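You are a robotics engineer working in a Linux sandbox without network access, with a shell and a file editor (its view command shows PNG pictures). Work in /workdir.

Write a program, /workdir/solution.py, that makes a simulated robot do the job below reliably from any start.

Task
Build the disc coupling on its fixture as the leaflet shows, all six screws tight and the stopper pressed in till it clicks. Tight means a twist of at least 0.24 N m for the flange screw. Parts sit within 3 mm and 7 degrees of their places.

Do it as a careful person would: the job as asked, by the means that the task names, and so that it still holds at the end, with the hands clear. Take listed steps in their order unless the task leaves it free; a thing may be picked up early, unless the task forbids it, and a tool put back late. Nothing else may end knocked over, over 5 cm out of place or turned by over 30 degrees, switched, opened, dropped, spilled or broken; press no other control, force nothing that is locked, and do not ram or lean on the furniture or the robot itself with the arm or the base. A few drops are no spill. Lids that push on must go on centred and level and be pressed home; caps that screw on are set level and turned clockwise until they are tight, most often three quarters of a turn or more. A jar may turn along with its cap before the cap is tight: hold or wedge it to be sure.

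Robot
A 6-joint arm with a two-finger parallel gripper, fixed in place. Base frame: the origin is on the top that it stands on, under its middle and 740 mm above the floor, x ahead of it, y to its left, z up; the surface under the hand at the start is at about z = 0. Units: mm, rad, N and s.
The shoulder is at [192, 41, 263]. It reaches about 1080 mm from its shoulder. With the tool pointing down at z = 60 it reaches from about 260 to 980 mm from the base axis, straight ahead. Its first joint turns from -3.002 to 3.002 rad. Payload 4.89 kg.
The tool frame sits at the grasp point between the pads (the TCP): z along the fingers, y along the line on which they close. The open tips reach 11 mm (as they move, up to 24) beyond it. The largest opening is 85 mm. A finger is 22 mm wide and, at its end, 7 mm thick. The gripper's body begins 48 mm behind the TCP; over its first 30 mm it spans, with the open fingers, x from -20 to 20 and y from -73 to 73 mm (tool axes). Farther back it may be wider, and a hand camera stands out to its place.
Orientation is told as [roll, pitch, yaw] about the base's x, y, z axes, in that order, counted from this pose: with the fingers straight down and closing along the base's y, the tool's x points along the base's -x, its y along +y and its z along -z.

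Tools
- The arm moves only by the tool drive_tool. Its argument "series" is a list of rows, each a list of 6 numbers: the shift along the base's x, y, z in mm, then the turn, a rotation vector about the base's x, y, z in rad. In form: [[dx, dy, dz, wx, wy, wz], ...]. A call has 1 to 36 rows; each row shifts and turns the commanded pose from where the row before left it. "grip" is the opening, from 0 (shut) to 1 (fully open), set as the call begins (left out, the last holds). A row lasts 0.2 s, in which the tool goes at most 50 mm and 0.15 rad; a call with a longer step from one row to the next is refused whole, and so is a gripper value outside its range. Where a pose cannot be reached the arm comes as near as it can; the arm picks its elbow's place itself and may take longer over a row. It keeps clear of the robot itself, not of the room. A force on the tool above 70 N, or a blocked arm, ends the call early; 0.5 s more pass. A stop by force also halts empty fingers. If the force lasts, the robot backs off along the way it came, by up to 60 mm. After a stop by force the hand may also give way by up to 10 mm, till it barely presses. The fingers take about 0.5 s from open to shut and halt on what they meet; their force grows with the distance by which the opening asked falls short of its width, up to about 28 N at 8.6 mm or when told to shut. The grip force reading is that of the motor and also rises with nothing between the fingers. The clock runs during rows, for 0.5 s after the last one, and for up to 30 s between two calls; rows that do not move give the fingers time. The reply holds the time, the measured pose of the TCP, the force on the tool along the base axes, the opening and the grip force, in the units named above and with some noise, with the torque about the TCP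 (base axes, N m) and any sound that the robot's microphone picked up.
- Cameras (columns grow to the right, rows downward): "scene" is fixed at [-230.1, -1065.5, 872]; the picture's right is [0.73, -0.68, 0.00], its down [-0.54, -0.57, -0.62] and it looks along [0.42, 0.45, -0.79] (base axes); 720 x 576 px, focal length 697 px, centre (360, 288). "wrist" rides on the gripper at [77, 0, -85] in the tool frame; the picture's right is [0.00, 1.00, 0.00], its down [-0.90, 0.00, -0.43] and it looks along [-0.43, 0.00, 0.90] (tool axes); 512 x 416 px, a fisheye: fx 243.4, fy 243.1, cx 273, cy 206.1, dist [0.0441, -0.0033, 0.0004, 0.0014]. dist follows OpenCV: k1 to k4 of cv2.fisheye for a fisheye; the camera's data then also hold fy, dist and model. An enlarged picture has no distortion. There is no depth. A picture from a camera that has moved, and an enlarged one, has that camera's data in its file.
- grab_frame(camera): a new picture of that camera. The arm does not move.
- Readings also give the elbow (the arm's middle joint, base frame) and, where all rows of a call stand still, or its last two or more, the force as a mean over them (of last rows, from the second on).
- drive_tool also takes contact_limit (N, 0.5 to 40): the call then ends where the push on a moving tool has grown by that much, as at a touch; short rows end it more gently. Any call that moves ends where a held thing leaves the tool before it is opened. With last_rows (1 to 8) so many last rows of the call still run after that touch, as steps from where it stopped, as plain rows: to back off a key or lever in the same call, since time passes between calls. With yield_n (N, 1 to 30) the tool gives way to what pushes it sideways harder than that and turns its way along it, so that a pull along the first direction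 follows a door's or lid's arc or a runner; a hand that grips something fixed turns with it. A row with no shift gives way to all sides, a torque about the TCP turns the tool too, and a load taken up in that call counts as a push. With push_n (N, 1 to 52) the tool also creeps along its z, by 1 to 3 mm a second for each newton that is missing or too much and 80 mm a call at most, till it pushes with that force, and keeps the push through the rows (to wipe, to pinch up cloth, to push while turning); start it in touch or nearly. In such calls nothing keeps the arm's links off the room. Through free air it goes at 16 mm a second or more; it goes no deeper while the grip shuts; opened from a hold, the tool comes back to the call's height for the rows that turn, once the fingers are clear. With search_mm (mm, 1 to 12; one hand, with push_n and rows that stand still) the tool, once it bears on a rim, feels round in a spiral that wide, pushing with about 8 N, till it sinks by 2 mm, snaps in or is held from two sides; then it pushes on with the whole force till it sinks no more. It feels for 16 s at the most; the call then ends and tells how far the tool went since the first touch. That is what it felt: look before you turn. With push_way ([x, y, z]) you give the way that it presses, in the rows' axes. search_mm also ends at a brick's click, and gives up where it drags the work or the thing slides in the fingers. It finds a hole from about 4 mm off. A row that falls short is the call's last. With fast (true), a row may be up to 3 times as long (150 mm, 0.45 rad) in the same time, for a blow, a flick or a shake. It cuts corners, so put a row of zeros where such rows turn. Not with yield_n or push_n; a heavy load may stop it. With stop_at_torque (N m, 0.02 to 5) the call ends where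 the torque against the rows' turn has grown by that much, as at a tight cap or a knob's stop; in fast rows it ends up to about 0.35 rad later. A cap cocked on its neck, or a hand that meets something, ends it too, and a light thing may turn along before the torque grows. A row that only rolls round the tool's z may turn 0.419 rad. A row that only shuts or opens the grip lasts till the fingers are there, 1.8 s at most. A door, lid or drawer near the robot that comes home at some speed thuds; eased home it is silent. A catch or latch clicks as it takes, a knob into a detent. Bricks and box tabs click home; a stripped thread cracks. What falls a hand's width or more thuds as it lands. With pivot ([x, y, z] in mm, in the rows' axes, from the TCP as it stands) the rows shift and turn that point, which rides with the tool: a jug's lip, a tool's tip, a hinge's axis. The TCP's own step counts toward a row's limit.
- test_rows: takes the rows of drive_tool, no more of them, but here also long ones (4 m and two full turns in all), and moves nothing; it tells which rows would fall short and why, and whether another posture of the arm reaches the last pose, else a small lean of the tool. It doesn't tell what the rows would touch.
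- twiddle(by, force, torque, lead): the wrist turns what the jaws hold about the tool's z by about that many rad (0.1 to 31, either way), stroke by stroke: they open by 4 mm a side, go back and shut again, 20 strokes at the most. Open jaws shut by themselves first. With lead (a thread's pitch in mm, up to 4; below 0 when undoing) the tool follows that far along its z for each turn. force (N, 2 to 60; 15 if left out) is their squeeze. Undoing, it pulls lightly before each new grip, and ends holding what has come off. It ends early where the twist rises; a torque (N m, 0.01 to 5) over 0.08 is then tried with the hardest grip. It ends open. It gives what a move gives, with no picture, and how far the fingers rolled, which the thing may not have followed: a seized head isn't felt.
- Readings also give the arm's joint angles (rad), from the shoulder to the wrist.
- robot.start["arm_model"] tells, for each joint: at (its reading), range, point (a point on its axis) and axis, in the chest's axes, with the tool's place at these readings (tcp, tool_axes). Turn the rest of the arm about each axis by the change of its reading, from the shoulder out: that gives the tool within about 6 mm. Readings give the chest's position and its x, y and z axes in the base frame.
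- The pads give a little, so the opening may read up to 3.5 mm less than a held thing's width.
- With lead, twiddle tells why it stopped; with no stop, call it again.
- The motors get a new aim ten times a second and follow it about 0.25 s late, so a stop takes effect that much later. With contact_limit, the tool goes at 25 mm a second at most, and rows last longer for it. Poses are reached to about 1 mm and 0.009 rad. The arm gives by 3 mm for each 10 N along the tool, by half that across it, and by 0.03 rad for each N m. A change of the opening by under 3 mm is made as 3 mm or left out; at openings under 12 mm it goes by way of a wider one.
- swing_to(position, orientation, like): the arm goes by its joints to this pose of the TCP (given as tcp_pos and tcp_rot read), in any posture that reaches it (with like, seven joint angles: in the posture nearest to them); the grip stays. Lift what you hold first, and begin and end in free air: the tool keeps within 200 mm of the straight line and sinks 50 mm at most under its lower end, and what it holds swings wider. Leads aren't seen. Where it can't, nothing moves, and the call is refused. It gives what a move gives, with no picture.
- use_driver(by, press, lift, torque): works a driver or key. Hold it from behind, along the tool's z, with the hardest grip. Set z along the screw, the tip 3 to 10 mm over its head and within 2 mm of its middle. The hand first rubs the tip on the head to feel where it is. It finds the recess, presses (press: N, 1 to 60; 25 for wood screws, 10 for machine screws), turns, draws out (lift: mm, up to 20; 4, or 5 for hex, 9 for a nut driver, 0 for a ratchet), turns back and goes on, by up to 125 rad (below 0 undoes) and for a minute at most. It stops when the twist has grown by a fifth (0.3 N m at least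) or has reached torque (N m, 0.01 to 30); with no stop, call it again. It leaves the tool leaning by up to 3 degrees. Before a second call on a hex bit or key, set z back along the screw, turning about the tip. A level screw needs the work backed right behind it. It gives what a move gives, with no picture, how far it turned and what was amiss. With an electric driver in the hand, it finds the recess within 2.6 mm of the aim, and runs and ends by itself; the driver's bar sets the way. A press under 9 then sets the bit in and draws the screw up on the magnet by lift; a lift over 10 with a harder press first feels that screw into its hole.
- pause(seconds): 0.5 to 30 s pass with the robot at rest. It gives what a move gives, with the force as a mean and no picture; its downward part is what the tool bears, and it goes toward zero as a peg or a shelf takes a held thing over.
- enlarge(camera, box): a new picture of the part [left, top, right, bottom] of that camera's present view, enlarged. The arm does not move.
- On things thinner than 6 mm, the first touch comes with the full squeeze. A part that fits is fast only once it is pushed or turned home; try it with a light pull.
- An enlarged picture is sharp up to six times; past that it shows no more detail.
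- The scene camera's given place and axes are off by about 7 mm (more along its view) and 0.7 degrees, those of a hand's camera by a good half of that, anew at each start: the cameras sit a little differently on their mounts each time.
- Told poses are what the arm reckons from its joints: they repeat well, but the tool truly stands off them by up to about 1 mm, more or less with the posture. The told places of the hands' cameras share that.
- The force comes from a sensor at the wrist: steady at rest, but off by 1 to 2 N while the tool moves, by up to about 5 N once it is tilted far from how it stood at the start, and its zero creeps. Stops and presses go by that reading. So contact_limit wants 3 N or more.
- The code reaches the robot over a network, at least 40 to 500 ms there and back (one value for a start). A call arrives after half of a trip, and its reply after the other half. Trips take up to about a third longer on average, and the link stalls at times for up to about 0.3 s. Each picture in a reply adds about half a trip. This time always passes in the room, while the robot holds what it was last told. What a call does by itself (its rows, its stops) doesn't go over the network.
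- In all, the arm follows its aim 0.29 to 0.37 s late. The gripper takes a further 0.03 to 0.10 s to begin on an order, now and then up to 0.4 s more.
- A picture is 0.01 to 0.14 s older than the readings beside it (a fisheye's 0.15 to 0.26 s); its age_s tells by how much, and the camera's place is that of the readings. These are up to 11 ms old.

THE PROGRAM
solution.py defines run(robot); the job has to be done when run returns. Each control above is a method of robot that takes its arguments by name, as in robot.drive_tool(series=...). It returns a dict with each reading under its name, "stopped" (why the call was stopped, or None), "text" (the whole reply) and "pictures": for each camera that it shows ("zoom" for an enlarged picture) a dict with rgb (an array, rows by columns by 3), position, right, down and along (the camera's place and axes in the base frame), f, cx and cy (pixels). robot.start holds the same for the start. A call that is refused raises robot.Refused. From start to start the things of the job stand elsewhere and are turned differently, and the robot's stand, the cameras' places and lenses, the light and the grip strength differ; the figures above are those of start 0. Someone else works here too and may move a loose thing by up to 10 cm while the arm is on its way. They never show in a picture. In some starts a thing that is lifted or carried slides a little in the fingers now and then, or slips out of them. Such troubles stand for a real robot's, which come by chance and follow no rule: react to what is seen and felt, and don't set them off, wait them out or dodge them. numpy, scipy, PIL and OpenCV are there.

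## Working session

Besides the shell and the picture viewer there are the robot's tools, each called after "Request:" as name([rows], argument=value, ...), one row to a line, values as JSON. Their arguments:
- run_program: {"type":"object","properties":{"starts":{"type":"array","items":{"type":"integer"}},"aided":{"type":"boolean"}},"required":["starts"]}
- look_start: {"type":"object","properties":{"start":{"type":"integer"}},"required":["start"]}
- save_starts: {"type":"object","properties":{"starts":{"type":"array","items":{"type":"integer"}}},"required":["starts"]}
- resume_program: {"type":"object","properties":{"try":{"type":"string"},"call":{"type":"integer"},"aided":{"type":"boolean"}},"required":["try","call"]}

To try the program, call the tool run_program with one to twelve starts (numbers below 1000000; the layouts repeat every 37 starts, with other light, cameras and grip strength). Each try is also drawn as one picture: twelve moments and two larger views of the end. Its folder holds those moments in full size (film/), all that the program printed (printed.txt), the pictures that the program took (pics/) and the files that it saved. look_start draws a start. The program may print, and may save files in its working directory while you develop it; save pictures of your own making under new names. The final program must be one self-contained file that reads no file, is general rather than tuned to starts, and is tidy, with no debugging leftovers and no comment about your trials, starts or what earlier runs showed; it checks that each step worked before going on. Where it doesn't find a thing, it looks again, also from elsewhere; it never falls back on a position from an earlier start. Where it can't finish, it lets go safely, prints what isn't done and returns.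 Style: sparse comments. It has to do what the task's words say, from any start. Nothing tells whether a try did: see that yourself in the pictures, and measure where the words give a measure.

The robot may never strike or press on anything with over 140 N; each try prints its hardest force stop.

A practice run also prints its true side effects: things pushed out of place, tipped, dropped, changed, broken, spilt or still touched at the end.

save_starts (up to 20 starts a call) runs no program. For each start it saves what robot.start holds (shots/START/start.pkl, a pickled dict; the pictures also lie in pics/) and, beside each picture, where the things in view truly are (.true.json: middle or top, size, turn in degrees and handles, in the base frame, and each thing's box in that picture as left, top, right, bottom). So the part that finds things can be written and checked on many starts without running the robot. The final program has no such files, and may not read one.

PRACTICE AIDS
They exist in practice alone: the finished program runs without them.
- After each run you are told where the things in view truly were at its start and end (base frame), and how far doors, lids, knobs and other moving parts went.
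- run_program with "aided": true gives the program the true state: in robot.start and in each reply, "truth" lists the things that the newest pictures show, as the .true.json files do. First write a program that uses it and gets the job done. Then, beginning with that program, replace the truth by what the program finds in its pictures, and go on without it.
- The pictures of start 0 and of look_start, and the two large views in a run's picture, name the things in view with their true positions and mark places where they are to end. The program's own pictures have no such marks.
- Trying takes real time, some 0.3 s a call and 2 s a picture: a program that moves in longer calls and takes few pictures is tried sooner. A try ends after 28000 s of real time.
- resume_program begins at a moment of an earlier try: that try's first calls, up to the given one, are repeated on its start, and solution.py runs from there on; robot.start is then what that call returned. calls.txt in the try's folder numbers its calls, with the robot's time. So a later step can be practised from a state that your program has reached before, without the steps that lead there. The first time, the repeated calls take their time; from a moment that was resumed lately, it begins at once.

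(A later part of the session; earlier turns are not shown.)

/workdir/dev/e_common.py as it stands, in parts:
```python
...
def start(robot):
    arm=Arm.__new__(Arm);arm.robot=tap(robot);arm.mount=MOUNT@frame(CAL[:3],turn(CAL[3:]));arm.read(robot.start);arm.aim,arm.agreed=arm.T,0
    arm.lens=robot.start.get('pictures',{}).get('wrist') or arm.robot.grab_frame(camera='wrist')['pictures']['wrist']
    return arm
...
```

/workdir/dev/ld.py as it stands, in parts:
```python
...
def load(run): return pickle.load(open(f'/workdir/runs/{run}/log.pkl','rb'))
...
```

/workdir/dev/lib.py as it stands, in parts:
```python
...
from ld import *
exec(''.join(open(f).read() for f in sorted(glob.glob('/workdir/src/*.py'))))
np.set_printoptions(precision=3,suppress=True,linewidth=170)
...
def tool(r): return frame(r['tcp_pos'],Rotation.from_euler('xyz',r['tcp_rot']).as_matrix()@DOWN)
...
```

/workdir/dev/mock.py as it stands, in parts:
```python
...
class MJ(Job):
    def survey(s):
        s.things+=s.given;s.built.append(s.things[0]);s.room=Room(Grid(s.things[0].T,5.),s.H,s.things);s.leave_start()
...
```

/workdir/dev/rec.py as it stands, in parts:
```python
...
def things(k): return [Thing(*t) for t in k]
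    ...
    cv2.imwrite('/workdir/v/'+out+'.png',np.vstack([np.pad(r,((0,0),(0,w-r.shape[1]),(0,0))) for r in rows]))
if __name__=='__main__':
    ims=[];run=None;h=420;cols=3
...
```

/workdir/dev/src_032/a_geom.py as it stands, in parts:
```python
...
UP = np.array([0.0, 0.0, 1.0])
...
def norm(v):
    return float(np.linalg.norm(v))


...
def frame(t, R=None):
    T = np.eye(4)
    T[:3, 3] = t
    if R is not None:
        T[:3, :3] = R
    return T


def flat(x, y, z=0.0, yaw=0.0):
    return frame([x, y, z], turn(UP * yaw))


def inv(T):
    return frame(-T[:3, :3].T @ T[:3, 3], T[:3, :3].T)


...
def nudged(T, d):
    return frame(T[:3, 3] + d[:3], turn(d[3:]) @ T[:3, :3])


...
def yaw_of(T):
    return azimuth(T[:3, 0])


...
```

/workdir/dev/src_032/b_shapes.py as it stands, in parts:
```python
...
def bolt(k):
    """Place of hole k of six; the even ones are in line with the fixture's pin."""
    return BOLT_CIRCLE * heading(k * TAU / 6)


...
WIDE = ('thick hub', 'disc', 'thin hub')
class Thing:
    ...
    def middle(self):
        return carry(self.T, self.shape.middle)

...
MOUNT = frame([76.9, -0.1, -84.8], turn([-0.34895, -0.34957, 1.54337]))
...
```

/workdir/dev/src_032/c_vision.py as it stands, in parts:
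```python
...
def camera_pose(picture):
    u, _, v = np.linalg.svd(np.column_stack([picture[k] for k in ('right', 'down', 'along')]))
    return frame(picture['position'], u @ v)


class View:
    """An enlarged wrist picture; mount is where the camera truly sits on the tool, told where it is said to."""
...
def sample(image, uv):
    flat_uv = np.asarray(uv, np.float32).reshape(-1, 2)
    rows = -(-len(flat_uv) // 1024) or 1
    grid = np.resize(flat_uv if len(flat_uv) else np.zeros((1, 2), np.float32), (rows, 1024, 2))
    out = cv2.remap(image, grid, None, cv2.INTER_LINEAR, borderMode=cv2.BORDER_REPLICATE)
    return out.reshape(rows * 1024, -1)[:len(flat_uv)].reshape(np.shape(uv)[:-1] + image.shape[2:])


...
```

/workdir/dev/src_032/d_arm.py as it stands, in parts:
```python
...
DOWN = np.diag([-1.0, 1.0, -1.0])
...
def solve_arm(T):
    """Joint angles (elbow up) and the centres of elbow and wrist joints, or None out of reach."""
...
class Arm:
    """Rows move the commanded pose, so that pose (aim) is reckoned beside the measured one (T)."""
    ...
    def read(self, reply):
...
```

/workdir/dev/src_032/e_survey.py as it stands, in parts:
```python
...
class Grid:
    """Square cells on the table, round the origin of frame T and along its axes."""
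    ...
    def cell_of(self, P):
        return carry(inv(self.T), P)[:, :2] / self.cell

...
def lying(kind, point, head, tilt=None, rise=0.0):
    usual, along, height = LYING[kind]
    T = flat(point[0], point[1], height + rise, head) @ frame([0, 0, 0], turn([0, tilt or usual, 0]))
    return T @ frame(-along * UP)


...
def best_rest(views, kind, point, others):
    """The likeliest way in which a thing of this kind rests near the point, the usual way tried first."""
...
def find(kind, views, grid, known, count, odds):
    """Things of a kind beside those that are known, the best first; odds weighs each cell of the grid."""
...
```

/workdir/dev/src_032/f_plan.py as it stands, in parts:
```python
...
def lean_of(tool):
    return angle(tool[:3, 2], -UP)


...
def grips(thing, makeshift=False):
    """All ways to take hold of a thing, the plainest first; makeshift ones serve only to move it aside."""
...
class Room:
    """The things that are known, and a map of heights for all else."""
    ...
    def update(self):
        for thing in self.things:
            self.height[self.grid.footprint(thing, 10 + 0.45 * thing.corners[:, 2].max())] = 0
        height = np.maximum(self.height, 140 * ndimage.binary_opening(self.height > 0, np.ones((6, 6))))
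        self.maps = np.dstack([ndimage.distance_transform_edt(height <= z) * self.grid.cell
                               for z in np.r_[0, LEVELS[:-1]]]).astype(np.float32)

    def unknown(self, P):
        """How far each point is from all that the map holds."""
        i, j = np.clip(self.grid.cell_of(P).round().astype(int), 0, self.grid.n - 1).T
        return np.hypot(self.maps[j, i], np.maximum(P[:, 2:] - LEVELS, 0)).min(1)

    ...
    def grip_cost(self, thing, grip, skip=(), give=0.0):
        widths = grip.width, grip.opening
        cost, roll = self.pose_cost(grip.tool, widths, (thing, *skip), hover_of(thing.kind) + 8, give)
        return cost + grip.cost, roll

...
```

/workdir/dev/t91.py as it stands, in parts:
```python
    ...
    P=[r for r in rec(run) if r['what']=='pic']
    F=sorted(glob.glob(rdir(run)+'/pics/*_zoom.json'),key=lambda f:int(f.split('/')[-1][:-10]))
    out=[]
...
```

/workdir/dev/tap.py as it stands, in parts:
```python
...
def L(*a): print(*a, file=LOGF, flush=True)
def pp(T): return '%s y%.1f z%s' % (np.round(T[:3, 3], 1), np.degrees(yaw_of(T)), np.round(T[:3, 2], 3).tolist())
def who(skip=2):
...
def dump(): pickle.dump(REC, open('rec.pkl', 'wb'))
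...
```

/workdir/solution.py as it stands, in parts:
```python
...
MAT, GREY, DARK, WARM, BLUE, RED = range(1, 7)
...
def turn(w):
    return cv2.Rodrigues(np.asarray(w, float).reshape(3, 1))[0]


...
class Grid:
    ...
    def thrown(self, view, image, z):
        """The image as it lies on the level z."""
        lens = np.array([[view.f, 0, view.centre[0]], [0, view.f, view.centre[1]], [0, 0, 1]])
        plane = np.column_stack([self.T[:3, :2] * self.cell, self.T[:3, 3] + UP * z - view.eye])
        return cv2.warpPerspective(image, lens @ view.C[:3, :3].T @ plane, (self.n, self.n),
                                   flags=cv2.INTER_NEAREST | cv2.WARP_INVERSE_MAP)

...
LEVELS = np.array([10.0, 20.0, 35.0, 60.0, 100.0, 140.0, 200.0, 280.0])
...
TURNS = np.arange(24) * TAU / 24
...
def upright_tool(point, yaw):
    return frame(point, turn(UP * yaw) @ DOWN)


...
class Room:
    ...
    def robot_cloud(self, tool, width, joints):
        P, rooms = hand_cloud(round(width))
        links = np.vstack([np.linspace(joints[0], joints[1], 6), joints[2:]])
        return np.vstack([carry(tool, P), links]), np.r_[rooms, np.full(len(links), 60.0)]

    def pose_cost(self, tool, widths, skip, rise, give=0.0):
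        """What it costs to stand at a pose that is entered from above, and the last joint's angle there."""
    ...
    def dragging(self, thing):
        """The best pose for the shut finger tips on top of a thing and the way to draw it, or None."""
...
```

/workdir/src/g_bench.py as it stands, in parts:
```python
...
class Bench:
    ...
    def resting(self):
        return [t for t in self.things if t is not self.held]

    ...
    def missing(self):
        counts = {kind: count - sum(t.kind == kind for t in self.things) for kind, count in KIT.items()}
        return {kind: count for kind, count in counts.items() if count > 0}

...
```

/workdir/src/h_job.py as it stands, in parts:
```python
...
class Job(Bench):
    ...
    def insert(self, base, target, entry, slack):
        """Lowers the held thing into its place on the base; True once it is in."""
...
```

```bash
cd /workdir && sed -n 504,560p solution.py; sed -n 753,894p solution.py; cat dev/st.py; cat runs/034_start274/pics/750_zoom.json; ls runs/034_start274/pics | head -8
```

```text
# ---------------------------------------------------------------- pictures and model fitting

# How far, in pixels, each round of a fit looks for an edge.
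FAR, CLOSE = (5, 4, 3, 2, 2, 1.5, 1.5), (8, 6, 5, 4, 3, 2, 2, 1.5, 1.5)


def camera_pose(picture):
    u, _, v = np.linalg.svd(np.column_stack([picture[k] for k in ('right', 'down', 'along')]))
    return frame(picture['position'], u @ v)


class View:
    """An enlarged wrist picture; mount is where the camera truly sits on the tool, told where it is said to."""

    def __init__(self, picture, mount, width, told):
        self.rgb = np.ascontiguousarray(picture['rgb'][..., :3], np.uint8)
        self.size = np.array(self.rgb.shape[1::-1])
        self.f = float(picture['f'])
        self.centre = np.array([picture['cx'], picture['cy']], float)
        self.tool = camera_pose(picture) @ inv(told)
        self.C, self.width = self.tool @ mount, width
        self.hand = Thing('hand', self.tool, hand_shape(width))
        self.mask = 1.0

    @property
    def eye(self):
        return self.C[:3, 3]

    def project(self, P):
        q = (np.asarray(P, float) - self.eye) @ self.C[:3, :3]
        return q[..., :2] / np.maximum(q[..., 2:], 1e-3) * self.f + self.centre

    def inside(self, uv, margin=0):
        return ((uv >= margin) & (uv <= self.size - 1 - margin)).all(-1)

    def scale(self, point):
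        """Pixels to the millimetre at a point."""
        return self.f / np.maximum((point - self.eye) @ self.C[:3, 2], 1.0)

    def hidden(self, P, blockers):
        hidden = np.zeros(len(P), bool)
        lifted = P + 0.8 * unit(self.eye - P)
        for thing in filter(None, [*blockers, self.hand]):
            local = inv(thing.T)
            hidden |= thing.shape.hides(carry(local, lifted), carry(local, self.eye), 0.4 * (thing is self.hand))
        return hidden

    @cached_property
    def labels(self):
        """The colour class of each pixel, judged against the green mat."""
        L = np.log(cv2.GaussianBlur(self.rgb.astype(np.float32), (0, 0), 1.5) + 6)
        green, warm, value = L[..., 1] - (L[..., 0] + L[..., 2]) / 2, L[..., 0] - L[..., 2], L.mean(2)
        mat = (green > 0.11) & (green < 0.25) & (np.abs(warm) < 0.3)
        green0, warm0 = (np.median(green[mat]), np.median(warm[mat])) if mat.mean() > 0.03 else (0.15, 0.0)
        mat = (np.abs(green - green0) < 0.42 * green0) & (np.abs(warm - warm0) < 0.2)
        value0 = np.median(value[mat] if mat.mean() > 0.03 else value)
        glare = L[..., 0] > np.log(252)
# ---------------------------------------------------------------- the arm

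DOWN = np.diag([-1.0, 1.0, -1.0])
FIRST_AXIS = np.array([60.0, 0.0, 263.0])
UPPER_ARM, FOREARM, WRIST_OFFSET, WRIST_LINK, TOOL_LENGTH = 425.0, 392.0, 134.0, 100.0, 242.1
JOINT_LOW = np.array([-2.9, -1.5, 0.16, -1.05, 0.3, -2.98])
JOINT_HIGH = np.array([2.9, 1.85, 2.55, 4.6, 2.84, 2.98])


def solve_arm(T):
    """Joint angles (elbow up) and the centres of elbow and wrist joints, or None out of reach."""
    x, z = T[:3, 0], T[:3, 2]
    wrist = T[:3, 3] - TOOL_LENGTH * z
    w = wrist - FIRST_AXIS
    if np.hypot(w[0], w[1]) < 2 * WRIST_OFFSET:
        return None
    q1 = azimuth(w) - np.arcsin(WRIST_OFFSET / np.hypot(w[0], w[1]))
    out, side = heading(q1), heading(q1 + TAU / 4)
    link = unit(np.cross(z, side))
    far, high = (w - WRIST_LINK * link) @ out, (w - WRIST_LINK * link)[2]
    bend = (far ** 2 + high ** 2 - UPPER_ARM ** 2 - FOREARM ** 2) / (2 * UPPER_ARM * FOREARM)
    if abs(bend) > 1:
        return None
    q3 = np.arccos(bend)
    q2 = np.arctan2(far, high) - np.arctan2(FOREARM * np.sin(q3), UPPER_ARM + FOREARM * bend)
    q4 = q2 + q3 + np.arctan2(link[2], link @ out)
    q5 = np.arccos(np.clip(z @ side, -1, 1))
    q6 = np.arctan2(np.cross(-link, x) @ z, -link @ x)
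    elbow = FIRST_AXIS + UPPER_ARM * (np.sin(q2) * out + np.cos(q2) * UP)
    second = wrist - WRIST_LINK * link
    return np.array([q1, q2, q3, q4, q5, q6]), np.array([elbow, second - WRIST_OFFSET * side, second, wrist])


def allowed(q):
    """Within the joints' ranges, and with the elbow clear of the mast that stands behind the arm."""
    mast = np.interp(q[1], [0.48, 0.72, 0.85, 0.9, 0.95], [-1.87, -2.0, -2.12, -2.22, -2.9])
    return bool(((q > JOINT_LOW) & (q < JOINT_HIGH)).all() and q[0] > mast)


def reachable(T):
    found = solve_arm(T)
    return found is not None and allowed(found[0])


def rolled(T, a):
    return T @ frame([0, 0, 0], turn(UP * a))


def swung(T, a):
    """The pose after a turn of the first joint."""
    return frame(FIRST_AXIS) @ flat(0, 0, 0, a) @ frame(-FIRST_AXIS) @ T


def steps_between(A, B, step, twist):
    """Poses from A to B on a straight line, the last joint turning the way that its range allows."""
    d = B[:3, 3] - A[:3, 3]
    lean = turn_of(swing(A[:3, 2], B[:3, 2])) if angle(A[:3, 2], B[:3, 2]) > 1e-5 else np.zeros(3)
    roll = yaw_of(inv(frame(B[:3, 3], turn(lean) @ A[:3, :3])) @ B)

    def at(t, roll):
        return rolled(frame(A[:3, 3] + t * d, turn(t * lean) @ A[:3, :3]), t * roll)
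    joints = [solve_arm(at(t, roll)) for t in np.linspace(0, 1, 2 + int(abs(roll) * 2 + norm(d) / 150))]
    last = np.array([j[0][5] for j in joints if j is not None])
    if len(last) > 1:
        roll += TAU * round((last[-1] - np.unwrap(last)[-1]) / TAU)
    n = int(max(1, np.ceil(norm(d) / step), np.ceil(np.hypot(norm(lean), roll) / twist)))
    return [at(t, roll) for t in np.linspace(0, 1, n + 1)[1:]]


class Arm:
    """Rows move the commanded pose, so that pose (aim) is reckoned beside the measured one (T)."""

    def __init__(self, robot):
        self.robot = robot
        self.mount, self.offsets, self.clicked = MOUNT, [], False
        self.lens = robot.start['pictures']['wrist']
        self.read(robot.start)
        self.aim, self.agreed = self.T, 1

    def read(self, reply):
        self.reply = reply
        self.T = frame(reply['tcp_pos'], Rotation.from_euler('xyz', reply['tcp_rot']).as_matrix() @ DOWN)
        self.width = reply['width']
        self.force = np.array(reply.get('mean force', reply['contact_force']), float)
        self.torque = np.array(reply['torque'], float)
        self.roll = reply['joint angles'][-1]
        self.clicked |= any(line.startswith('heard') and ('snap' in line or 'click' in line)
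                            for line in reply.get('text', '').split('\n'))
        return reply

    def run(self, poses, free=False, **options):
        """One row to each pose. Gives True when all rows ran."""
        for k in range(0, len(poses), 36):
            rows, aim = [], self.aim
            for T in poses[k:k + 36]:
                row = gap(aim, T)
                row = np.r_[row[:3].round(1), row[3:].round(3)]
                rows.append([float(v) for v in row])
                aim = nudged(aim, row)
            reply = self.read(self.robot.drive_tool(series=rows, **options))
            options.pop('grip', None)
            self.aim, off = aim, gap(aim, self.T)
            short = reply['stopped'] or 'out of reach' in reply['text']
            if short or 'search_mm' in options:
                self.aim, self.agreed = self.T, 0
            elif 'push_n' in options:
                self.aim, self.agreed = shifted(aim, UP * off[2]), 0
            elif free:
                self.agreed = 1 if norm(off[:3]) > 1.6 or norm(off[3:]) > 0.015 else self.agreed + 1
                self.aim = nudged(aim, off / min(self.agreed, 5))
            if short:
                return False
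        return True

    def follow(self, poses, step=45.0, twist=0.14, rest=0, **options):
        path = [self.aim]
        for T in poses:
            path += steps_between(path[-1], T, step, twist)
        return self.run(path[1:] + path[-1:] * rest, **options)

    def grip(self, width, rest=3):
        self.run([self.aim] * rest, grip=float(np.clip(width / 85.1, 0, 1)))

    def zoom(self, points, margin=4.0):
        """An enlarged wrist picture that holds these points, or None if they are out of view."""
        q = carry(inv(self.T @ self.mount), points)
        lens = self.lens
        uv = fisheye(q, lens['dist']) * [lens['f'], lens['fy']] + [lens['cx'], lens['cy']]
        size = np.array(lens['rgb'].shape[1::-1])
        uv = np.clip(uv, 0, size)
        pad = margin * lens['f'] / np.linalg.norm(q, axis=1).min()
        middle, half = (uv.max(0) + uv.min(0)) / 2, max(np.ptp(uv, axis=0).max() / 2 + pad, 43)
        if not ((middle > 15) & (middle < size - 15)).all():
            return None
        return self.enlarge([*np.maximum(middle - half, 0), *np.minimum(middle + half, size)])

    def enlarge(self, box):
        picture = self.robot.enlarge(camera='wrist', box=[int(round(v)) for v in box])['pictures']['zoom']
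        self.offsets.append(gap(MOUNT, inv(self.T) @ camera_pose(picture)))
        return View(picture, self.mount, self.width, nudged(MOUNT, np.median(self.offsets, axis=0)))


"""room from a recorded state"""
from rec import *
def load_state(run,n,who=None):
    R=rec(run);S=[r for r in R if r['what']=='state' and r['n']<=n and who in (None,r['who'])][-1]
    H=[r for r in R if r['what']=='heights'][-1]['H'].astype(float);S0=[r for r in R if r['what']=='state' and len(r['things'])>5][0]
    th=things(S0['things']);room=Room(Grid(th[0].T,5.),H,th)
    th[:]=things(S['things']);room.update();return S,room,th
def grips_why(room,t,k=8,skip=()):
    G=[(room.grip_cost(t,g,skip)[0],g) for g in grips(t,True)]
    print(t.kind,pp(inv(room.things[0].T)@t.T),'r%.0f'%norm((t.middle-FIRST_AXIS)[:2]),'n',len(G),'reach',sum(why(room,g.tool,(),())!='reach' for _,g in G))
    for c,g in sorted([x for x in G if why(room,x[1].tool,(),())!='reach'],key=lambda x:x[0])[:k]: print('     %.0f lean %.0f w%.0f/%.0f'%(c,np.degrees(lean_of(g.tool)),g.width,g.opening),why(room,g.tool,(g.width,g.opening),(t,*skip)))
def layout(st):
    D=[d for d in sorted(glob.glob('/workdir/runs/*/rec.pkl')) if int(d.split('start')[1].split('/')[0])%37==st and d.split('/')[3][:3]>='021' and 'heights' in [r['what'] for r in pickle.load(open(d,'rb'))]]
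    import os
    if D:
        RR=pickle.load(open(D[-1],'rb'));H=[r for r in RR if r['what']=='heights'][-1]['H'].astype(float);kn=[r for r in RR if r['what']=='state' and len(r['things'])>5][0]['things']
        if st in(20,25) and os.path.exists(D[-1][:-7]+'redo.pkl'): kn=pickle.load(open(D[-1][:-7]+'redo.pkl','rb'))
    elif os.path.exists('/workdir/runs/018_start%d/found2.pkl'%st): m,kn,H=pickle.load(open('/workdir/runs/018_start%d/found2.pkl'%st,'rb'))
    else: return None
    return kn,H
def room_of(st):
    l=layout(st)
    if l: th=things(l[0]);return Room(Grid(th[0].T,5.),l[1],th)
def topview(room,c,half=90,px=3.3,tools=()):
    n=int(2*half*px);F=room.things[0].T;c=carry(inv(F),c);i,j=np.mgrid[:n,:n];L=np.dstack([c[0]+j/px-half,c[1]+half-i/px,0*i]);im=np.full((n,n,3),(90,130,90),np.uint8)
    for z in (2,7,12,22,33,60):
        P=carry(F,L+UP*z)
        for t in room.things+[room.leaflet]:
            if t.distance(carry(F,c)[None])[0]<2*half:
                im[t.distance(P)<0]=np.array({'rack':(40,120,190),'screw':(20,20,20),'key':(0,0,200),'thin hub':(170,60,20)}.get(t.kind,(150,150,150)))*(0.8+z/120)
    for T,w in tools:
        for z,col in ((22,(255,255,0)),(3,(255,0,255))):
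            m=(Thing('h',T,hand_shape(w)).distance(carry(F,L+UP*z))<0).astype(np.uint8);im[m>cv2.erode(m,np.ones((3,3)))]=col
    return im
{"position": [245.4, -171.4, 252.0], "right": [0.9402, 0.3406, 0.0043], "down": [0.3061, -0.8502, 0.4283], "along": [0.1495, -0.4013, -0.9036], "f": 1333.5, "cx": 249.6, "cy": 622.1, "age_s": 0.222}000_scene.json
000_scene.png
000_wrist.json
000_wrist.png
005_zoom.json
005_zoom.png
007_zoom.json
007_zoom.png
```

```bash
cd /workdir && cat > dev/r274.py <<'E'
import sys,json,glob,pickle,os,time
import numpy as np,cv2
sys.path.insert(0,'/workdir')
exec(''.join(open(f).read() for f in sorted(glob.glob('/workdir/src/*.py'))))
np.set_printoptions(precision=2,suppress=True,linewidth=200)
RUN='/workdir/runs/034_start274'
def pp(T): return '%s y%.1f z%s' % (np.round(T[:3, 3], 1), np.degrees(yaw_of(T)), np.round(T[:3, 2], 3).tolist())
def pic(n,kind='zoom'):
    d=json.load(open(RUN+'/pics/%03d_%s.json'%(n,kind)));d['rgb']=cv2.imread(RUN+'/pics/%03d_%s.png'%(n,kind))[...,::-1];return d
NUMS=sorted(int(os.path.basename(f)[:3]) for f in glob.glob(RUN+'/pics/*_zoom.json'))
class Fake:
    Refused=KeyError
    def __init__(s):
        w=pic(0,'wrist');T=camera_pose(w)@inv(MOUNT);s.T=T;s.w=85.1;s.k=0
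        s.start=dict(s.reply(),pictures=dict(wrist=w,scene=pic(0,'scene')))
    def reply(s):
        f=solve_arm(s.T);q=f[0] if f else np.zeros(6)
        return dict(tcp_pos=s.T[:3,3],tcp_rot=Rotation.from_matrix(s.T[:3,:3]@DOWN).as_euler('xyz'),width=s.w,contact_force=[0,0,0],torque=[0,0,0],text='',stopped=None,**{'joint angles':list(q)})
    def drive_tool(s,series,grip=None,**k):
        for r in series: s.T=nudged(s.T,np.array(r))
        if grip is not None: s.w=grip*85.1
        return s.reply()
def enlarge(self,box):
    r=self.robot;p=pic(NUMS[r.k]);r.k+=1
    d=norm(camera_pose(p)[:3,3]-(self.T@MOUNT)[:3,3])
    if d>8: print('   pic',NUMS[r.k-1],'off',round(d))
    return View(p,self.mount,self.width,MOUNT)
Arm.enlarge=enlarge
if __name__=='__main__':
    H0=[];_h=heights_seen
    def heights_seen(*a): H0.append(_h(*a));return H0[-1].copy()
    j=Job(Fake());j.survey()
    for t in j.things: print(t.kind,pp(t.T))
    print('next pic',NUMS[j.arm.robot.k],j.missing())
    pickle.dump(dict(things=[(t.kind,t.T) for t in j.things],H=H0[0],height=j.room.height,odds=j.odds,mount=j.arm.mount),open('/tmp/s274.pkl','wb'))
E
time python dev/r274.py
```

```text
fixture [ 260.4 -649.6   -0.1] y180.0 z[0.0, 0.0, 1.0]
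rack [ 362.5 -804.6    0.4] y-180.0 z[-0.001, -0.0, 1.0]
key [ 357.5 -955.2    5.5] y92.7 z[0.003, -0.005, 1.0]
holder [ 357.8 -955.3    0. ] y2.6 z[-0.0, 0.0, 1.0]
thick hub [ 209.7 -491.     0.3] y83.7 z[0.001, -0.0, 1.0]
thin hub [ 388.5 -422.4    0.1] y49.7 z[-0.0, 0.001, 1.0]
disc [ 415.2 -649.7    0.2] y118.4 z[-0.0, 0.0, 1.0]
stopper [ 281.3 -750.8    0.1] y-0.0 z[-0.0, 0.0, 1.0]
screw [ 380.  -564.1    8.7] y69.1 z[0.349, 0.914, 0.209]
screw [  86.3 -704.1    8.6] y66.0 z[0.398, 0.893, 0.209]
screw [ 443.7 -738.1    8.6] y-17.9 z[0.931, -0.3, 0.209]
screw [ 294.5 -810.9    8.7] y39.7 z[0.753, 0.624, 0.209]
screw [ 229.7 -795.9    8.6] y105.3 z[-0.258, 0.943, 0.209]
screw [ 436.9 -542.8    8.6] y-113.6 z[-0.391, -0.896, 0.209]
bush [ 191.3 -647.7    0.1] y-0.0 z[0.0, 0.0, 1.0]
bush [ 202.  -924.6    0. ] y0.0 z[0.0, -0.0, 1.0]
bush [ 286.5 -546.2    0. ] y0.0 z[0.0, 0.0, 1.0]
bush [  97.5 -606.9   -0. ] y0.0 z[0.0, -0.0, 1.0]
bush [ 140.5 -898.1    0. ] y0.0 z[0.0, -0.0, 1.0]
bush [ 433.3 -915.5   -0. ] y-0.0 z[0.0, -0.0, 1.0]
next pic 73 {}
real	0m18.902s
user	0m19.192s
sys	0m0.430s
```

```bash
cd /workdir && cat > dev/r274b.py <<'E'
exec(open('/workdir/dev/r274.py').read().split("if __name__")[0])
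S=pickle.load(open('/tmp/s274.pkl','rb'))
def make():
    j=Job(Fake());th=[Thing(*k) for k in S['things']]
    j.things+=th[:1];j.built+=th[:1];j.arm.mount=S['mount'];j.odds=S['odds'].copy()
    j.grid=Grid(th[0].T,2.5);j.room=Room(Grid(th[0].T,5.),S['H'].copy(),j.things);j.things+=th[1:];j.room.update()
    F=th[0].T;k=0
    for t in th[1:]:
        if t.kind in WIDE: t.T=F@flat(0,0,{'thick hub':20,'disc':35.5,'thin hub':57.5}[t.kind]);j.built.append(t)
        if t.kind=='bush': t.T=F@frame(bolt(k)+UP*31);k+=1;j.built.append(t)
    sc=[t for t in th if t.kind=='screw']
    for k,t in enumerate(sc[:5]): t.T=F@frame(bolt(k)+UP*50);j.built.append(t)
    j.things.remove(sc[5]);return j
def V(n): return View(pic(n),S['mount'],85.1,MOUNT)
if __name__=='__main__':
    j=make()
    for ns in (range(743,749),list(range(743,749))+list(range(754,760)),[791,792,793,794,795,796]):
        views=[V(n) for n in ns]
        for s,t in find('screw',views,j.grid,j.resting(),1,j.odds): print(list(ns)[0],len(views),round(s,2),pp(t.T),t.middle,'odds',sample(j.odds,j.grid.cell_of(t.middle[None])))
    for n in [n for n in NUMS if n>790][::6][:16]: print(n,np.round(pic(n)['position']),round(pic(n)['f']))
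    true=Thing('screw',lying('screw',[268,-254,0],np.radians(125)))
    s,true=best_rest([V(752),V(792)],'screw',np.array([271.,-262,0]),[]);print('true',s,pp(true.T),true.middle)
    print('odds',sample(j.odds,j.grid.cell_of(true.middle[None])),'unknown',j.room.unknown(true.middle[None]))
    j.things.append(true)
    G=sorted([(j.room.grip_cost(true,g)[0],g) for g in grips(true,True)],key=lambda x:x[0])
    for c,g in G[:6]: print(round(c),round(np.degrees(lean_of(g.tool))),g.width,g.opening)
    g=j.room.grid;H=j.room.height;c=g.cell_of(true.middle[None])[0].round().astype(int)
    im=np.hstack([cv2.applyColorMap((np.sqrt(h/280)*255).astype(np.uint8),cv2.COLORMAP_JET) for h in (H,)])
    im[c[1],c[0]]=255;cv2.imwrite('/tmp/h.png',cv2.resize(im,None,fx=3,fy=3,interpolation=cv2.INTER_NEAREST))
    pickle.dump(true.T,open('/tmp/true274.pkl','wb'))
E
time python dev/r274b.py
```

```text
743 6 0.5 [ 261.1 -216.     8. ] y-179.9 z[-0.093, 0.04, -0.995] [ 261.95 -216.39   17.55] odds [0.83]
743 12 0.8 [ 263.6 -255.3    8.6] y142.0 z[-0.77, 0.602, 0.209] [ 271.01 -261.08    6.6 ] odds [0.9]
791 6 0.68 [ 219.5 -699.5   17.6] y135.9 z[-0.698, 0.685, 0.209] [ 226.19 -706.1    15.56] odds [1.]
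791 [ 266. -343.  440.] 265
798 [ 266. -343.  440.] 265
805 [ 266. -342.  439.] 265
812 [ 266. -342.  439.] 265
820 [ 266. -342.  439.] 265
827 [ 266. -343.  440.] 265
834 [ 266. -343.  440.] 265
841 [ 266. -343.  440.] 265
848 [ 268. -343.  440.] 265
855 [ 268. -343.  440.] 265
862 [ 266. -343.  440.] 265
869 [ 266. -343.  440.] 265
876 [ 266. -342.  439.] 265
883 [ 305. -716.  208.] 424
903 [ 328. -856.  196.] 393
true 0.9348734406023349 [ 263.9 -255.8    8.7] y142.0 z[-0.771, 0.602, 0.209] [ 271.33 -261.62    6.65]
odds [0.9] unknown [36.4]
157 13 18.0 32.0
158 13 18.0 32.0
159 19 18.0 32.0
160 26 18.0 32.0
160 14 18.0 32.0
160 14 18.0 32.0
real	0m13.743s
user	0m13.631s
sys	0m0.142s
```

View /tmp/h.png

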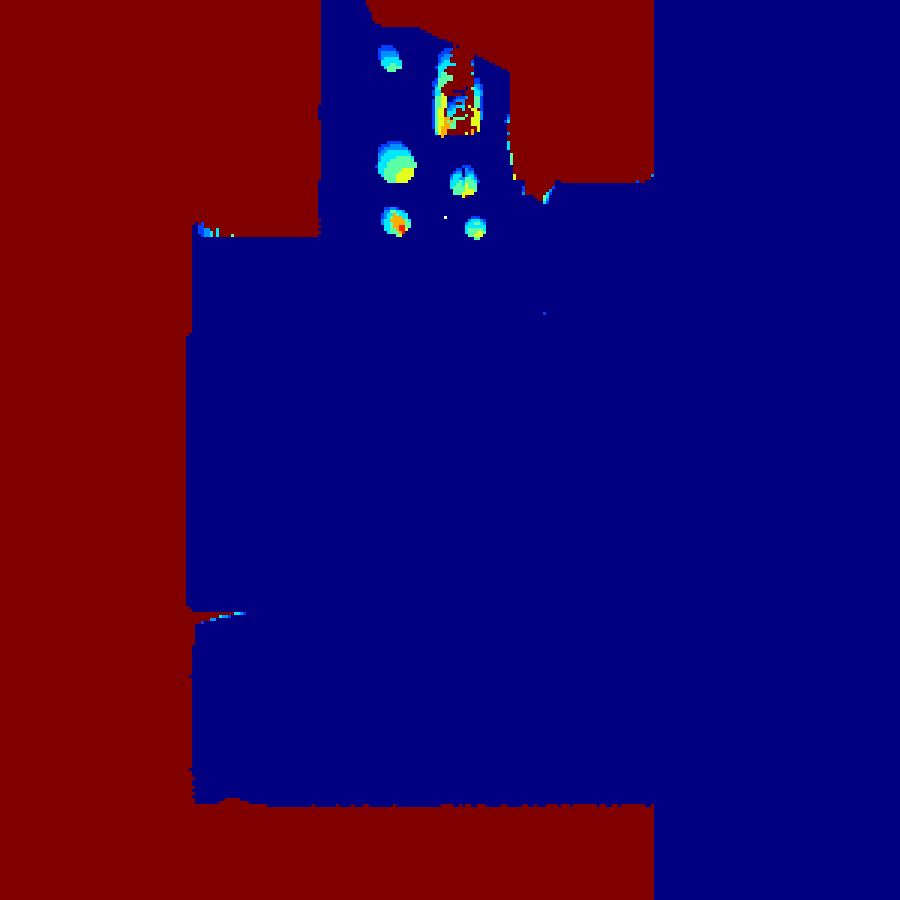

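```bash
cd /workdir && cp solution.py dev/solution_034.py && cp -r src dev/src_034 && cat > dev/r274c.py <<'E'
exec(open('/workdir/dev/r274b.py').read().split("\nif __name__")[0])
j=make();true=Thing('screw',pickle.load(open('/tmp/true274.pkl','rb')));j.things.append(true)
ns=[n for n in NUMS if (n<73 or 742<n<797) and pic(n)['position'][2]>400]
views=[V(n) for n in ns];print(len(views),sorted({tuple(np.round(v.eye/10)*10) for v in views}))
g=j.room.grid;c=g.cell_of(true.middle[None])[0].round().astype(int)
def hs(views,grid,patch):
    mats=[cv2.erode(cv2.morphologyEx((v.labels==MAT).astype(np.uint8),cv2.MORPH_OPEN,np.ones((patch,patch),np.uint8)),np.ones((7,7),np.uint8)) for v in views]
    height=np.full((grid.n,grid.n),LEVELS[-1])
    for z in np.r_[LEVELS[-2::-1],0]: height[sum(grid.thrown(v,m,z) for v,m in zip(views,mats))>0]=z
    return height
ims=[];infl=np.maximum(j.room.height,140*ndimage.binary_opening(j.room.height>0,np.ones((6,6))))
for patch in (0,1,15,25,35):
    H=infl if not patch else np.minimum(infl,hs(views,g,patch))
    j.room.maps=np.dstack([ndimage.distance_transform_edt(H<=z)*5 for z in np.r_[0,LEVELS[:-1]]]).astype(np.float32)
    G=sorted([(j.room.grip_cost(true,gr)[0],gr) for gr in grips(true,True)],key=lambda x:x[0])
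    d=j.room.dragging(true)
    print(patch,[(round(c_),round(np.degrees(lean_of(gr.tool))),gr.width) for c_,gr in G[:4]],'drag',d and (round(lean_of(d[0]),2),d[1]))
    im=cv2.applyColorMap((np.sqrt(H/280)*255).astype(np.uint8),cv2.COLORMAP_JET);im[c[1],c[0]]=255
    ims.append(cv2.resize(im[c[1]-60:c[1]+20,c[0]-30:c[0]+25],None,fx=5,fy=5,interpolation=cv2.INTER_NEAREST))
cv2.imwrite('/tmp/h.png',np.hstack(ims))
o=[]
for n in (750,752,792,793):
    v=V(n);im=v.rgb[...,::-1].copy();im[v.labels==MAT]=(0,200,0);o.append(cv2.resize(im,(344,344)))
cv2.imwrite('/tmp/h.png',np.vstack([np.hstack(ims),np.hstack(o)[:,:1375]]))
E
time python dev/r274c.py
```

```text
63 [(np.float64(90.0), np.float64(-760.0), np.float64(440.0)), (np.float64(100.0), np.float64(-470.0), np.float64(440.0)), (np.float64(190.0), np.float64(-610.0), np.float64(440.0)), (np.float64(220.0), np.float64(-790.0), np.float64(440.0)), (np.float64(240.0), np.float64(-380.0), np.float64(440.0)), (np.float64(260.0), np.float64(-570.0), np.float64(440.0)), (np.float64(270.0), np.float64(-350.0), np.float64(440.0)), (np.float64(310.0), np.float64(-460.0), np.float64(440.0)), (np.float64(350.0), np.float64(-720.0), np.float64(440.0)), (np.float64(360.0), np.float64(-500.0), np.float64(440.0))]
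0 [(157, 13, 18.0), (158, 13, 18.0), (159, 19, 18.0), (160, 26, 18.0)] drag None
1 [(157, 13, 18.0), (158, 13, 18.0), (159, 19, 18.0), (160, 26, 18.0)] drag None
15 [(157, 13, 18.0), (158, 13, 18.0), (159, 19, 18.0), (160, 26, 18.0)] drag None
25 [(157, 13, 18.0), (158, 13, 18.0), (159, 19, 18.0), (160, 26, 18.0)] drag None
35 [(157, 13, 18.0), (158, 13, 18.0), (159, 19, 18.0), (160, 26, 18.0)] drag None
real	0m10.145s
user	0m10.157s
sys	0m0.108s
```

View /tmp/h.png

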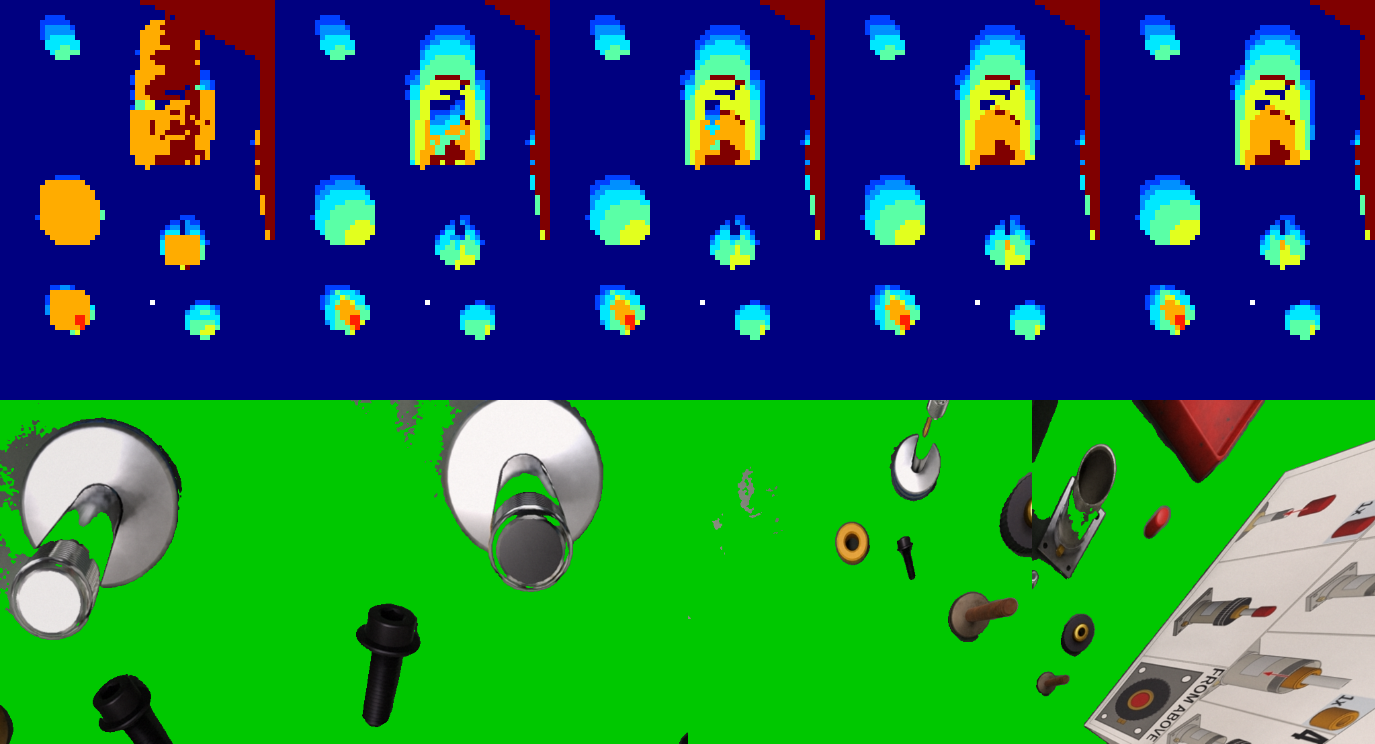

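```bash
cd /workdir && sed -n 445,503p solution.py && cat > dev/r274d.py <<'E'
exec(open('/workdir/dev/r274b.py').read().split("\nif __name__")[0])
j=make();true=Thing('screw',pickle.load(open('/tmp/true274.pkl','rb')));j.things.append(true);room=j.room
G=sorted([(room.grip_cost(true,gr)[0],gr) for gr in grips(true,True)],key=lambda x:x[0])
print(len(G),sum(c>=300 for c,_ in G))
for c,g in G[:40:3]:
    f=solve_arm(g.tool);P,r=room.robot_cloud(g.tool,g.opening,f[1]);s=room.unknown(P)-r-6;k=np.argsort(s)[:3]
    print(round(c),'lean',round(np.degrees(lean_of(g.tool))),g.width,g.opening,'z',g.tool[:3,2],[(int(i),len(P),P[i].round(),r[i].round(),s[i].round()) for i in k])
for kind in ('screw',):
  for a in TURNS[::3]:
    for lean in (0,.3,.6,.9):
        T=upright_tool(true.middle+UP*25,a)@frame([0,0,0],turn([0,lean,0]));f=solve_arm(T)
        print(round(a,1),lean,f and f[0].round(2),round(room.pose_cost(T,(0,),(true,),40)[0]),end=' | ' if lean<.9 else '\n') if lean in (0,.9) else 0
E
time python dev/r274d.py
```

```text
# ---------------------------------------------------------------- the hand

MOUNT = frame([76.9, -0.1, -84.8], turn([-0.34895, -0.34957, 1.54337]))
PAD_END = 3.5


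def tip_reach(width):
    """How far the finger tips stand beyond the TCP."""
    return PAD_END + np.interp(width, [0, 10, 21, 32, 42, 53, 64, 75, 85.1],
                               [20.4, 20.75, 20.6, 19.85, 18.7, 16.85, 14.4, 11.2, 7.5])


def finger_boxes(width, knuckle=22):
    """Boxes in the tool's frame, each with the room that it is to keep round it."""
    tip, half = tip_reach(width), width / 2
    boxes = [([-11, half, tip - 14], [11, half + 6.6, tip], 0.8),
             ([-11, half, tip - 37.5], [11, half + 6.6, tip - 14], 1.5),
             ([-8, half + 6, tip - 45], [8, half + 13.5, tip - 9], 1.5),
             ([-19.5, half, tip - 62], [19.5, half + 20, tip - 36], 3.0),
             ([-19.5, max(half - knuckle, 0), -85], [19.5, 45 + 0.66 * half, tip - 55], 5.0)]
    mirrored = [([lo[0], -hi[1], lo[2]], [hi[0], -lo[1], hi[2]], room) for lo, hi, room in boxes]
    return boxes + mirrored + [([-20, -45, -95], [20, 45, -48], 5.0)]


@lru_cache(64)
def hand_shape(width):
    s = Shape()
    for lo, hi, _ in finger_boxes(width, 0)[:-1]:
        half, c = np.subtract(hi, lo)[:2] / 2, np.add(hi, lo)[:2] / 2
        s.prism(rectangle(*half, c), lo[2], hi[2], half, c)
    return s.close()


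@lru_cache(64)
def hand_cloud(width):
    """Points on the hand and its cameras, and the room that each is to keep."""
    points, rooms = [np.arange(-205, -85, 20.0)[:, None] * UP], [np.full(6, 52.0)]
    cameras = [([36, -16, -125], [100, 16, -78], 7.0), ([-62, -16, -128], [-36, 16, -74], 7.0)]
    for lo, hi, room in finger_boxes(width) + cameras:
        lines = [np.linspace(a, b, 2 + int((b - a) / (2.2 + 2.2 * room))) for a, b in zip(lo, hi)]
        P = np.stack(np.meshgrid(*lines), -1).reshape(-1, 3)
        points.append(P[(np.isclose(P, lo) | np.isclose(P, hi)).any(1)])
        rooms.append(np.full(len(points[-1]), room))
    return np.vstack(points), np.concatenate(rooms)


def pad_shape(width):
    """The borders of the pads' pale sides."""
    s, end, out = Shape(1.0), tip_reach(width) - PAD_END, np.array([1.0, 0.0, 0.0])
    for side in (-1, 1):
        inner, outer = side * (width / 2 + 1.6), side * (width / 2 + 6.6)
        for y in (inner, outer):
            s.line([11, y, end - 31], [11, y, end - 2], [0, 1, 0], out, -1)
        for z, weight in ((end - 34.1, 3.0), (end, 0.5)):
            s.line([11, inner + side, z], [11, outer - side, z], UP, out, -1, weight)
    s.prism(rectangle(1, 1), end - 34, end, (1, width / 2 + 7))
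    return s.close()


834 547
157 lean 13 18.0 32.0 z [-0.18  0.14 -0.97] [(1169, 1172, array([ 150., -245.,  283.]), np.float64(60.0), np.float64(-37.0)), (1170, 1172, array([ 276., -199.,  283.]), np.float64(60.0), np.float64(-19.0)), (1, 1172, array([ 299., -284.,  208.]), np.float64(52.0), np.float64(-17.0))]
160 lean 26 18.0 32.0 z [-0.34  0.27 -0.9 ] [(3, 1172, array([ 319., -299.,  158.]), np.float64(52.0), np.float64(-33.0)), (2, 1172, array([ 326., -305.,  176.]), np.float64(52.0), np.float64(-33.0)), (1, 1172, array([ 333., -310.,  194.]), np.float64(52.0), np.float64(-33.0))]
160 lean 19 18.0 32.0 z [-0.26  0.2  -0.94] [(1, 1172, array([ 317., -297.,  202.]), np.float64(52.0), np.float64(-29.0)), (2, 1172, array([ 312., -293.,  183.]), np.float64(52.0), np.float64(-26.0)), (0, 1172, array([ 322., -301.,  221.]), np.float64(52.0), np.float64(-25.0))]
161 lean 20 18.0 32.0 z [-0.33  0.12 -0.94] [(1, 1172, array([ 326., -276.,  204.]), np.float64(52.0), np.float64(-43.0)), (2, 1172, array([ 320., -274.,  185.]), np.float64(52.0), np.float64(-38.0)), (0, 1172, array([ 333., -278.,  222.]), np.float64(52.0), np.float64(-34.0))]
162 lean 13 18.0 32.0 z [-0.18  0.14 -0.97] [(1169, 1172, array([ 145., -240.,  282.]), np.float64(60.0), np.float64(-44.0)), (1170, 1172, array([ 271., -195.,  282.]), np.float64(60.0), np.float64(-20.0)), (1112, 1172, array([ 236., -214.,  134.]), np.float64(7.0), np.float64(-13.0))]
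163 lean 27 18.0 32.0 z [-0.28  0.35 -0.89] [(2, 1172, array([ 310., -317.,  178.]), np.float64(52.0), np.float64(-16.0)), (5, 1172, array([ 293., -296.,  124.]), np.float64(52.0), np.float64(-15.0)), (3, 1172, array([ 304., -310.,  160.]), np.float64(52.0), np.float64(-15.0))]
163 lean 20 18.0 32.0 z [-0.33  0.12 -0.94] [(1, 1172, array([ 326., -276.,  204.]), np.float64(52.0), np.float64(-43.0)), (2, 1172, array([ 320., -274.,  185.]), np.float64(52.0), np.float64(-38.0)), (0, 1172, array([ 333., -278.,  222.]), np.float64(52.0), np.float64(-34.0))]
163 lean 13 18.0 32.0 z [-0.18  0.14 -0.97] [(1169, 1172, array([ 145., -240.,  282.]), np.float64(60.0), np.float64(-44.0)), (1170, 1172, array([ 271., -195.,  282.]), np.float64(60.0), np.float64(-20.0)), (1125, 1172, array([ 239., -216.,  127.]), np.float64(7.0), np.float64(-13.0))]
164 lean 39 18.0 32.0 z [-0.49  0.39 -0.78] [(5, 1172, array([ 323., -302.,  109.]), np.float64(52.0), np.float64(-33.0)), (4, 1172, array([ 333., -310.,  124.]), np.float64(52.0), np.float64(-33.0)), (3, 1172, array([ 343., -318.,  140.]), np.float64(52.0), np.float64(-23.0))]
165 lean 19 18.0 24.0 z [-0.26  0.2  -0.94] [(1, 1172, array([ 317., -297.,  202.]), np.float64(52.0), np.float64(-29.0)), (2, 1172, array([ 312., -293.,  183.]), np.float64(52.0), np.float64(-26.0)), (0, 1172, array([ 322., -301.,  221.]), np.float64(52.0), np.float64(-25.0))]
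165 lean 33 18.0 32.0 z [-0.36  0.41 -0.84] [(5, 1172, array([ 303., -303.,  118.]), np.float64(52.0), np.float64(-19.0)), (4, 1172, array([ 310., -311.,  135.]), np.float64(52.0), np.float64(-19.0)), (3, 1172, array([ 317., -320.,  152.]), np.float64(52.0), np.float64(-15.0))]
165 lean 14 18.0 32.0 z [-0.24  0.05 -0.97] [(1169, 1172, array([ 157., -224.,  279.]), np.float64(60.0), np.float64(-45.0)), (1, 1172, array([ 305., -259.,  209.]), np.float64(52.0), np.float64(-19.0)), (2, 1172, array([ 300., -258.,  190.]), np.float64(52.0), np.float64(-15.0))]
165 lean 27 18.0 32.0 z [-0.28  0.35 -0.89] [(2, 1172, array([ 310., -317.,  178.]), np.float64(52.0), np.float64(-16.0)), (5, 1172, array([ 293., -296.,  124.]), np.float64(52.0), np.float64(-15.0)), (3, 1172, array([ 304., -310.,  160.]), np.float64(52.0), np.float64(-15.0))]
165 lean 19 18.0 32.0 z [-0.26  0.2  -0.94] [(1, 1172, array([ 312., -293.,  202.]), np.float64(52.0), np.float64(-26.0)), (2, 1172, array([ 307., -289.,  183.]), np.float64(52.0), np.float64(-23.0)), (0, 1172, array([ 317., -297.,  221.]), np.float64(52.0), np.float64(-22.0))]
0.0 0 [-1.3   0.36  2.63  2.99  1.57 -1.3 ] 300 | 0.0 0.9 [-0.86  0.61  2.17  2.09  2.21 -0.63] 155
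0.8 0 [-1.3   0.36  2.63  2.99  1.57 -2.09] 300 | 0.8 0.9 [-0.73  0.73  2.51  3.17  2.47 -1.48] 155
1.6 0 [-1.3   0.36  2.63  2.99  1.57 -2.87] 300 | 1.6 0.9 None 300
2.4 0 [-1.3   0.36  2.63  2.99  1.57  2.63] 300 | 2.4 0.9 None 300
3.1 0 [-1.3   0.36  2.63  2.99  1.57  1.84] 300 | 3.1 0.9 None 300
3.9 0 [-1.3   0.36  2.63  2.99  1.57  1.06] 300 | 3.9 0.9 [-1.72  0.52  2.37  2.09  1.08  0.43] 155
4.7 0 [-1.3   0.36  2.63  2.99  1.57  0.27] 300 | 4.7 0.9 [-1.41  0.61  2.07  1.79  1.44  0.1 ] 155
5.5 0 [-1.3   0.36  2.63  2.99  1.57 -0.52] 300 | 5.5 0.9 [-1.11  0.64  2.    1.77  1.82 -0.21] 155
real	0m0.880s
user	0m1.010s
sys	0m0.059s
```

```bash
cd /workdir && python - <<'E'
import pickle,json,glob
s=pickle.load(open('shots/15/start.pkl','rb'))
m=s['arm_model']
for j in (m['joints'] if 'joints' in m else m): print(j if not isinstance(j,dict) else (j['range']))
for st in (15,16):
  for f in glob.glob('shots/%d/**/*.true.json'%st,recursive=True)[:2]:
    d=json.load(open(f))
    for t in (d if isinstance(d,list) else d.get('things',[])):
        if not any(k in t['name'] for k in ('bush','screw','hub','disc')): print(st,{k:t[k] for k in t if k in('name','centre','size','middle','top')})
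E
grep -n "found bush\|!!" runs/032_start238/log.txt | tail -8; grep -n "found fixture" runs/032_start238/log.txt
```

```text
at
range
point
axis
slides
tcp
tool_axes
15 {'name': 'bore stopper', 'centre': [281.0, -751.0, 9.0], 'size': [26.0, 26.0, 18.0]}
15 {'name': 'bore stopper', 'centre': [281.0, -751.0, 9.0], 'size': [26.0, 26.0, 18.0]}
16 {'name': 'bore stopper', 'centre': [566.0, -291.0, 9.0], 'size': [26.0, 26.0, 18.0]}
16 {'name': 'bore stopper', 'centre': [566.0, -291.0, 9.0], 'size': [26.0, 26.0, 18.0]}
3161:    found bush 0.45 [181.3 206.    9.5] y54.3 z[-0.616, -0.788, -0.0] 
3440:    found bush 0.47 [ 855.8 -284.4   -0. ] y-0.0 z[-0.0, -0.0, 1.0] 
3731:    found bush 0.52 [ 883.8 -324.9    9.5] y-170.9 z[-0.981, -0.195, 0.0] 
4031:    found bush 0.44 [181.6 206.2   9.5] y-130.0 z[-0.613, -0.79, 0.0] 
4305:    found bush 0.46 [171.9 193.6   9.5] y-30.3 z[0.629, 0.778, 0.0] 
4590:    found bush 0.46 [171.9 193.2   9.5] y-115.2 z[0.63, 0.776, -0.0] 
4878:    found bush 0.46 [171.7 193.5   9.5] y-116.8 z[0.628, 0.778, -0.0] 
5087:  < persist !! fitting a bush failed
17:    found fixture 0.97 [ 537.5 -169.1   -0.1] y-135.0 z[0.001, -0.0, 1.0] 
```

```bash
cd /workdir && python - <<'E'
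import pickle,json,glob
s=pickle.load(open('shots/15/start.pkl','rb'))
print(s['arm_model']['range'])
E
grep -n "found bush\|!!" runs/032_start238/log.txt | sed -n 7,22p | cut -c1-140; ls runs/032_start238/film | tail -1
```

```text
[[-2.96706, 2.96706], [-1.65806, 1.95477], [0.0, 0.0], [0.03491, 2.86234], [-1.15192, 4.76475], [-2.96706, 2.96706], [-3.05433, 3.05433]]
841:  < insert !! the bush slipped from the fingers
905:    found bush 0.45 [171.2 194.1   9.5] y-110.2 z[0.632, 0.775, -0.0] 
1097:  < fetch !! the hand cannot get at the bush
1155:    found bush 0.46 [181.4 206.6   9.5] y-102.6 z[-0.629, -0.777, 0.0] 
1432:    found bush 0.44 [175.5 202.4  -0. ] y-0.0 z[0.0, -0.0, 1.0] 
1696:    found bush 0.49 [175.5 202.6   0. ] y-0.0 z[0.0, -0.0, 1.0] 
1928:  < move_key !! the hand cannot get at the key
1989:    found bush 0.46 [181.6 206.    9.5] y47.3 z[-0.615, -0.789, -0.0] 
2301:    found bush 0.47 [181.4 206.3   9.5] y-158.0 z[-0.613, -0.79, 0.0] 
2585:    found bush 0.46 [181.7 206.    9.5] y49.5 z[-0.626, -0.78, -0.0] 
2801:  < take !! the bush is not where it was
2802:  < set_aside !! the bush is not where it was
2803:  < fetch !! the bush is not where it was
2864:    found bush 0.46 [181.8 205.8   9.5] y90.7 z[-0.619, -0.785, -0.0] 
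3161:    found bush 0.45 [181.3 206.    9.5] y54.3 z[-0.616, -0.788, -0.0] 
3440:    found bush 0.47 [ 855.8 -284.4   -0. ] y-0.0 z[-0.0, -0.0, 1.0] 
11_3502s.png
```

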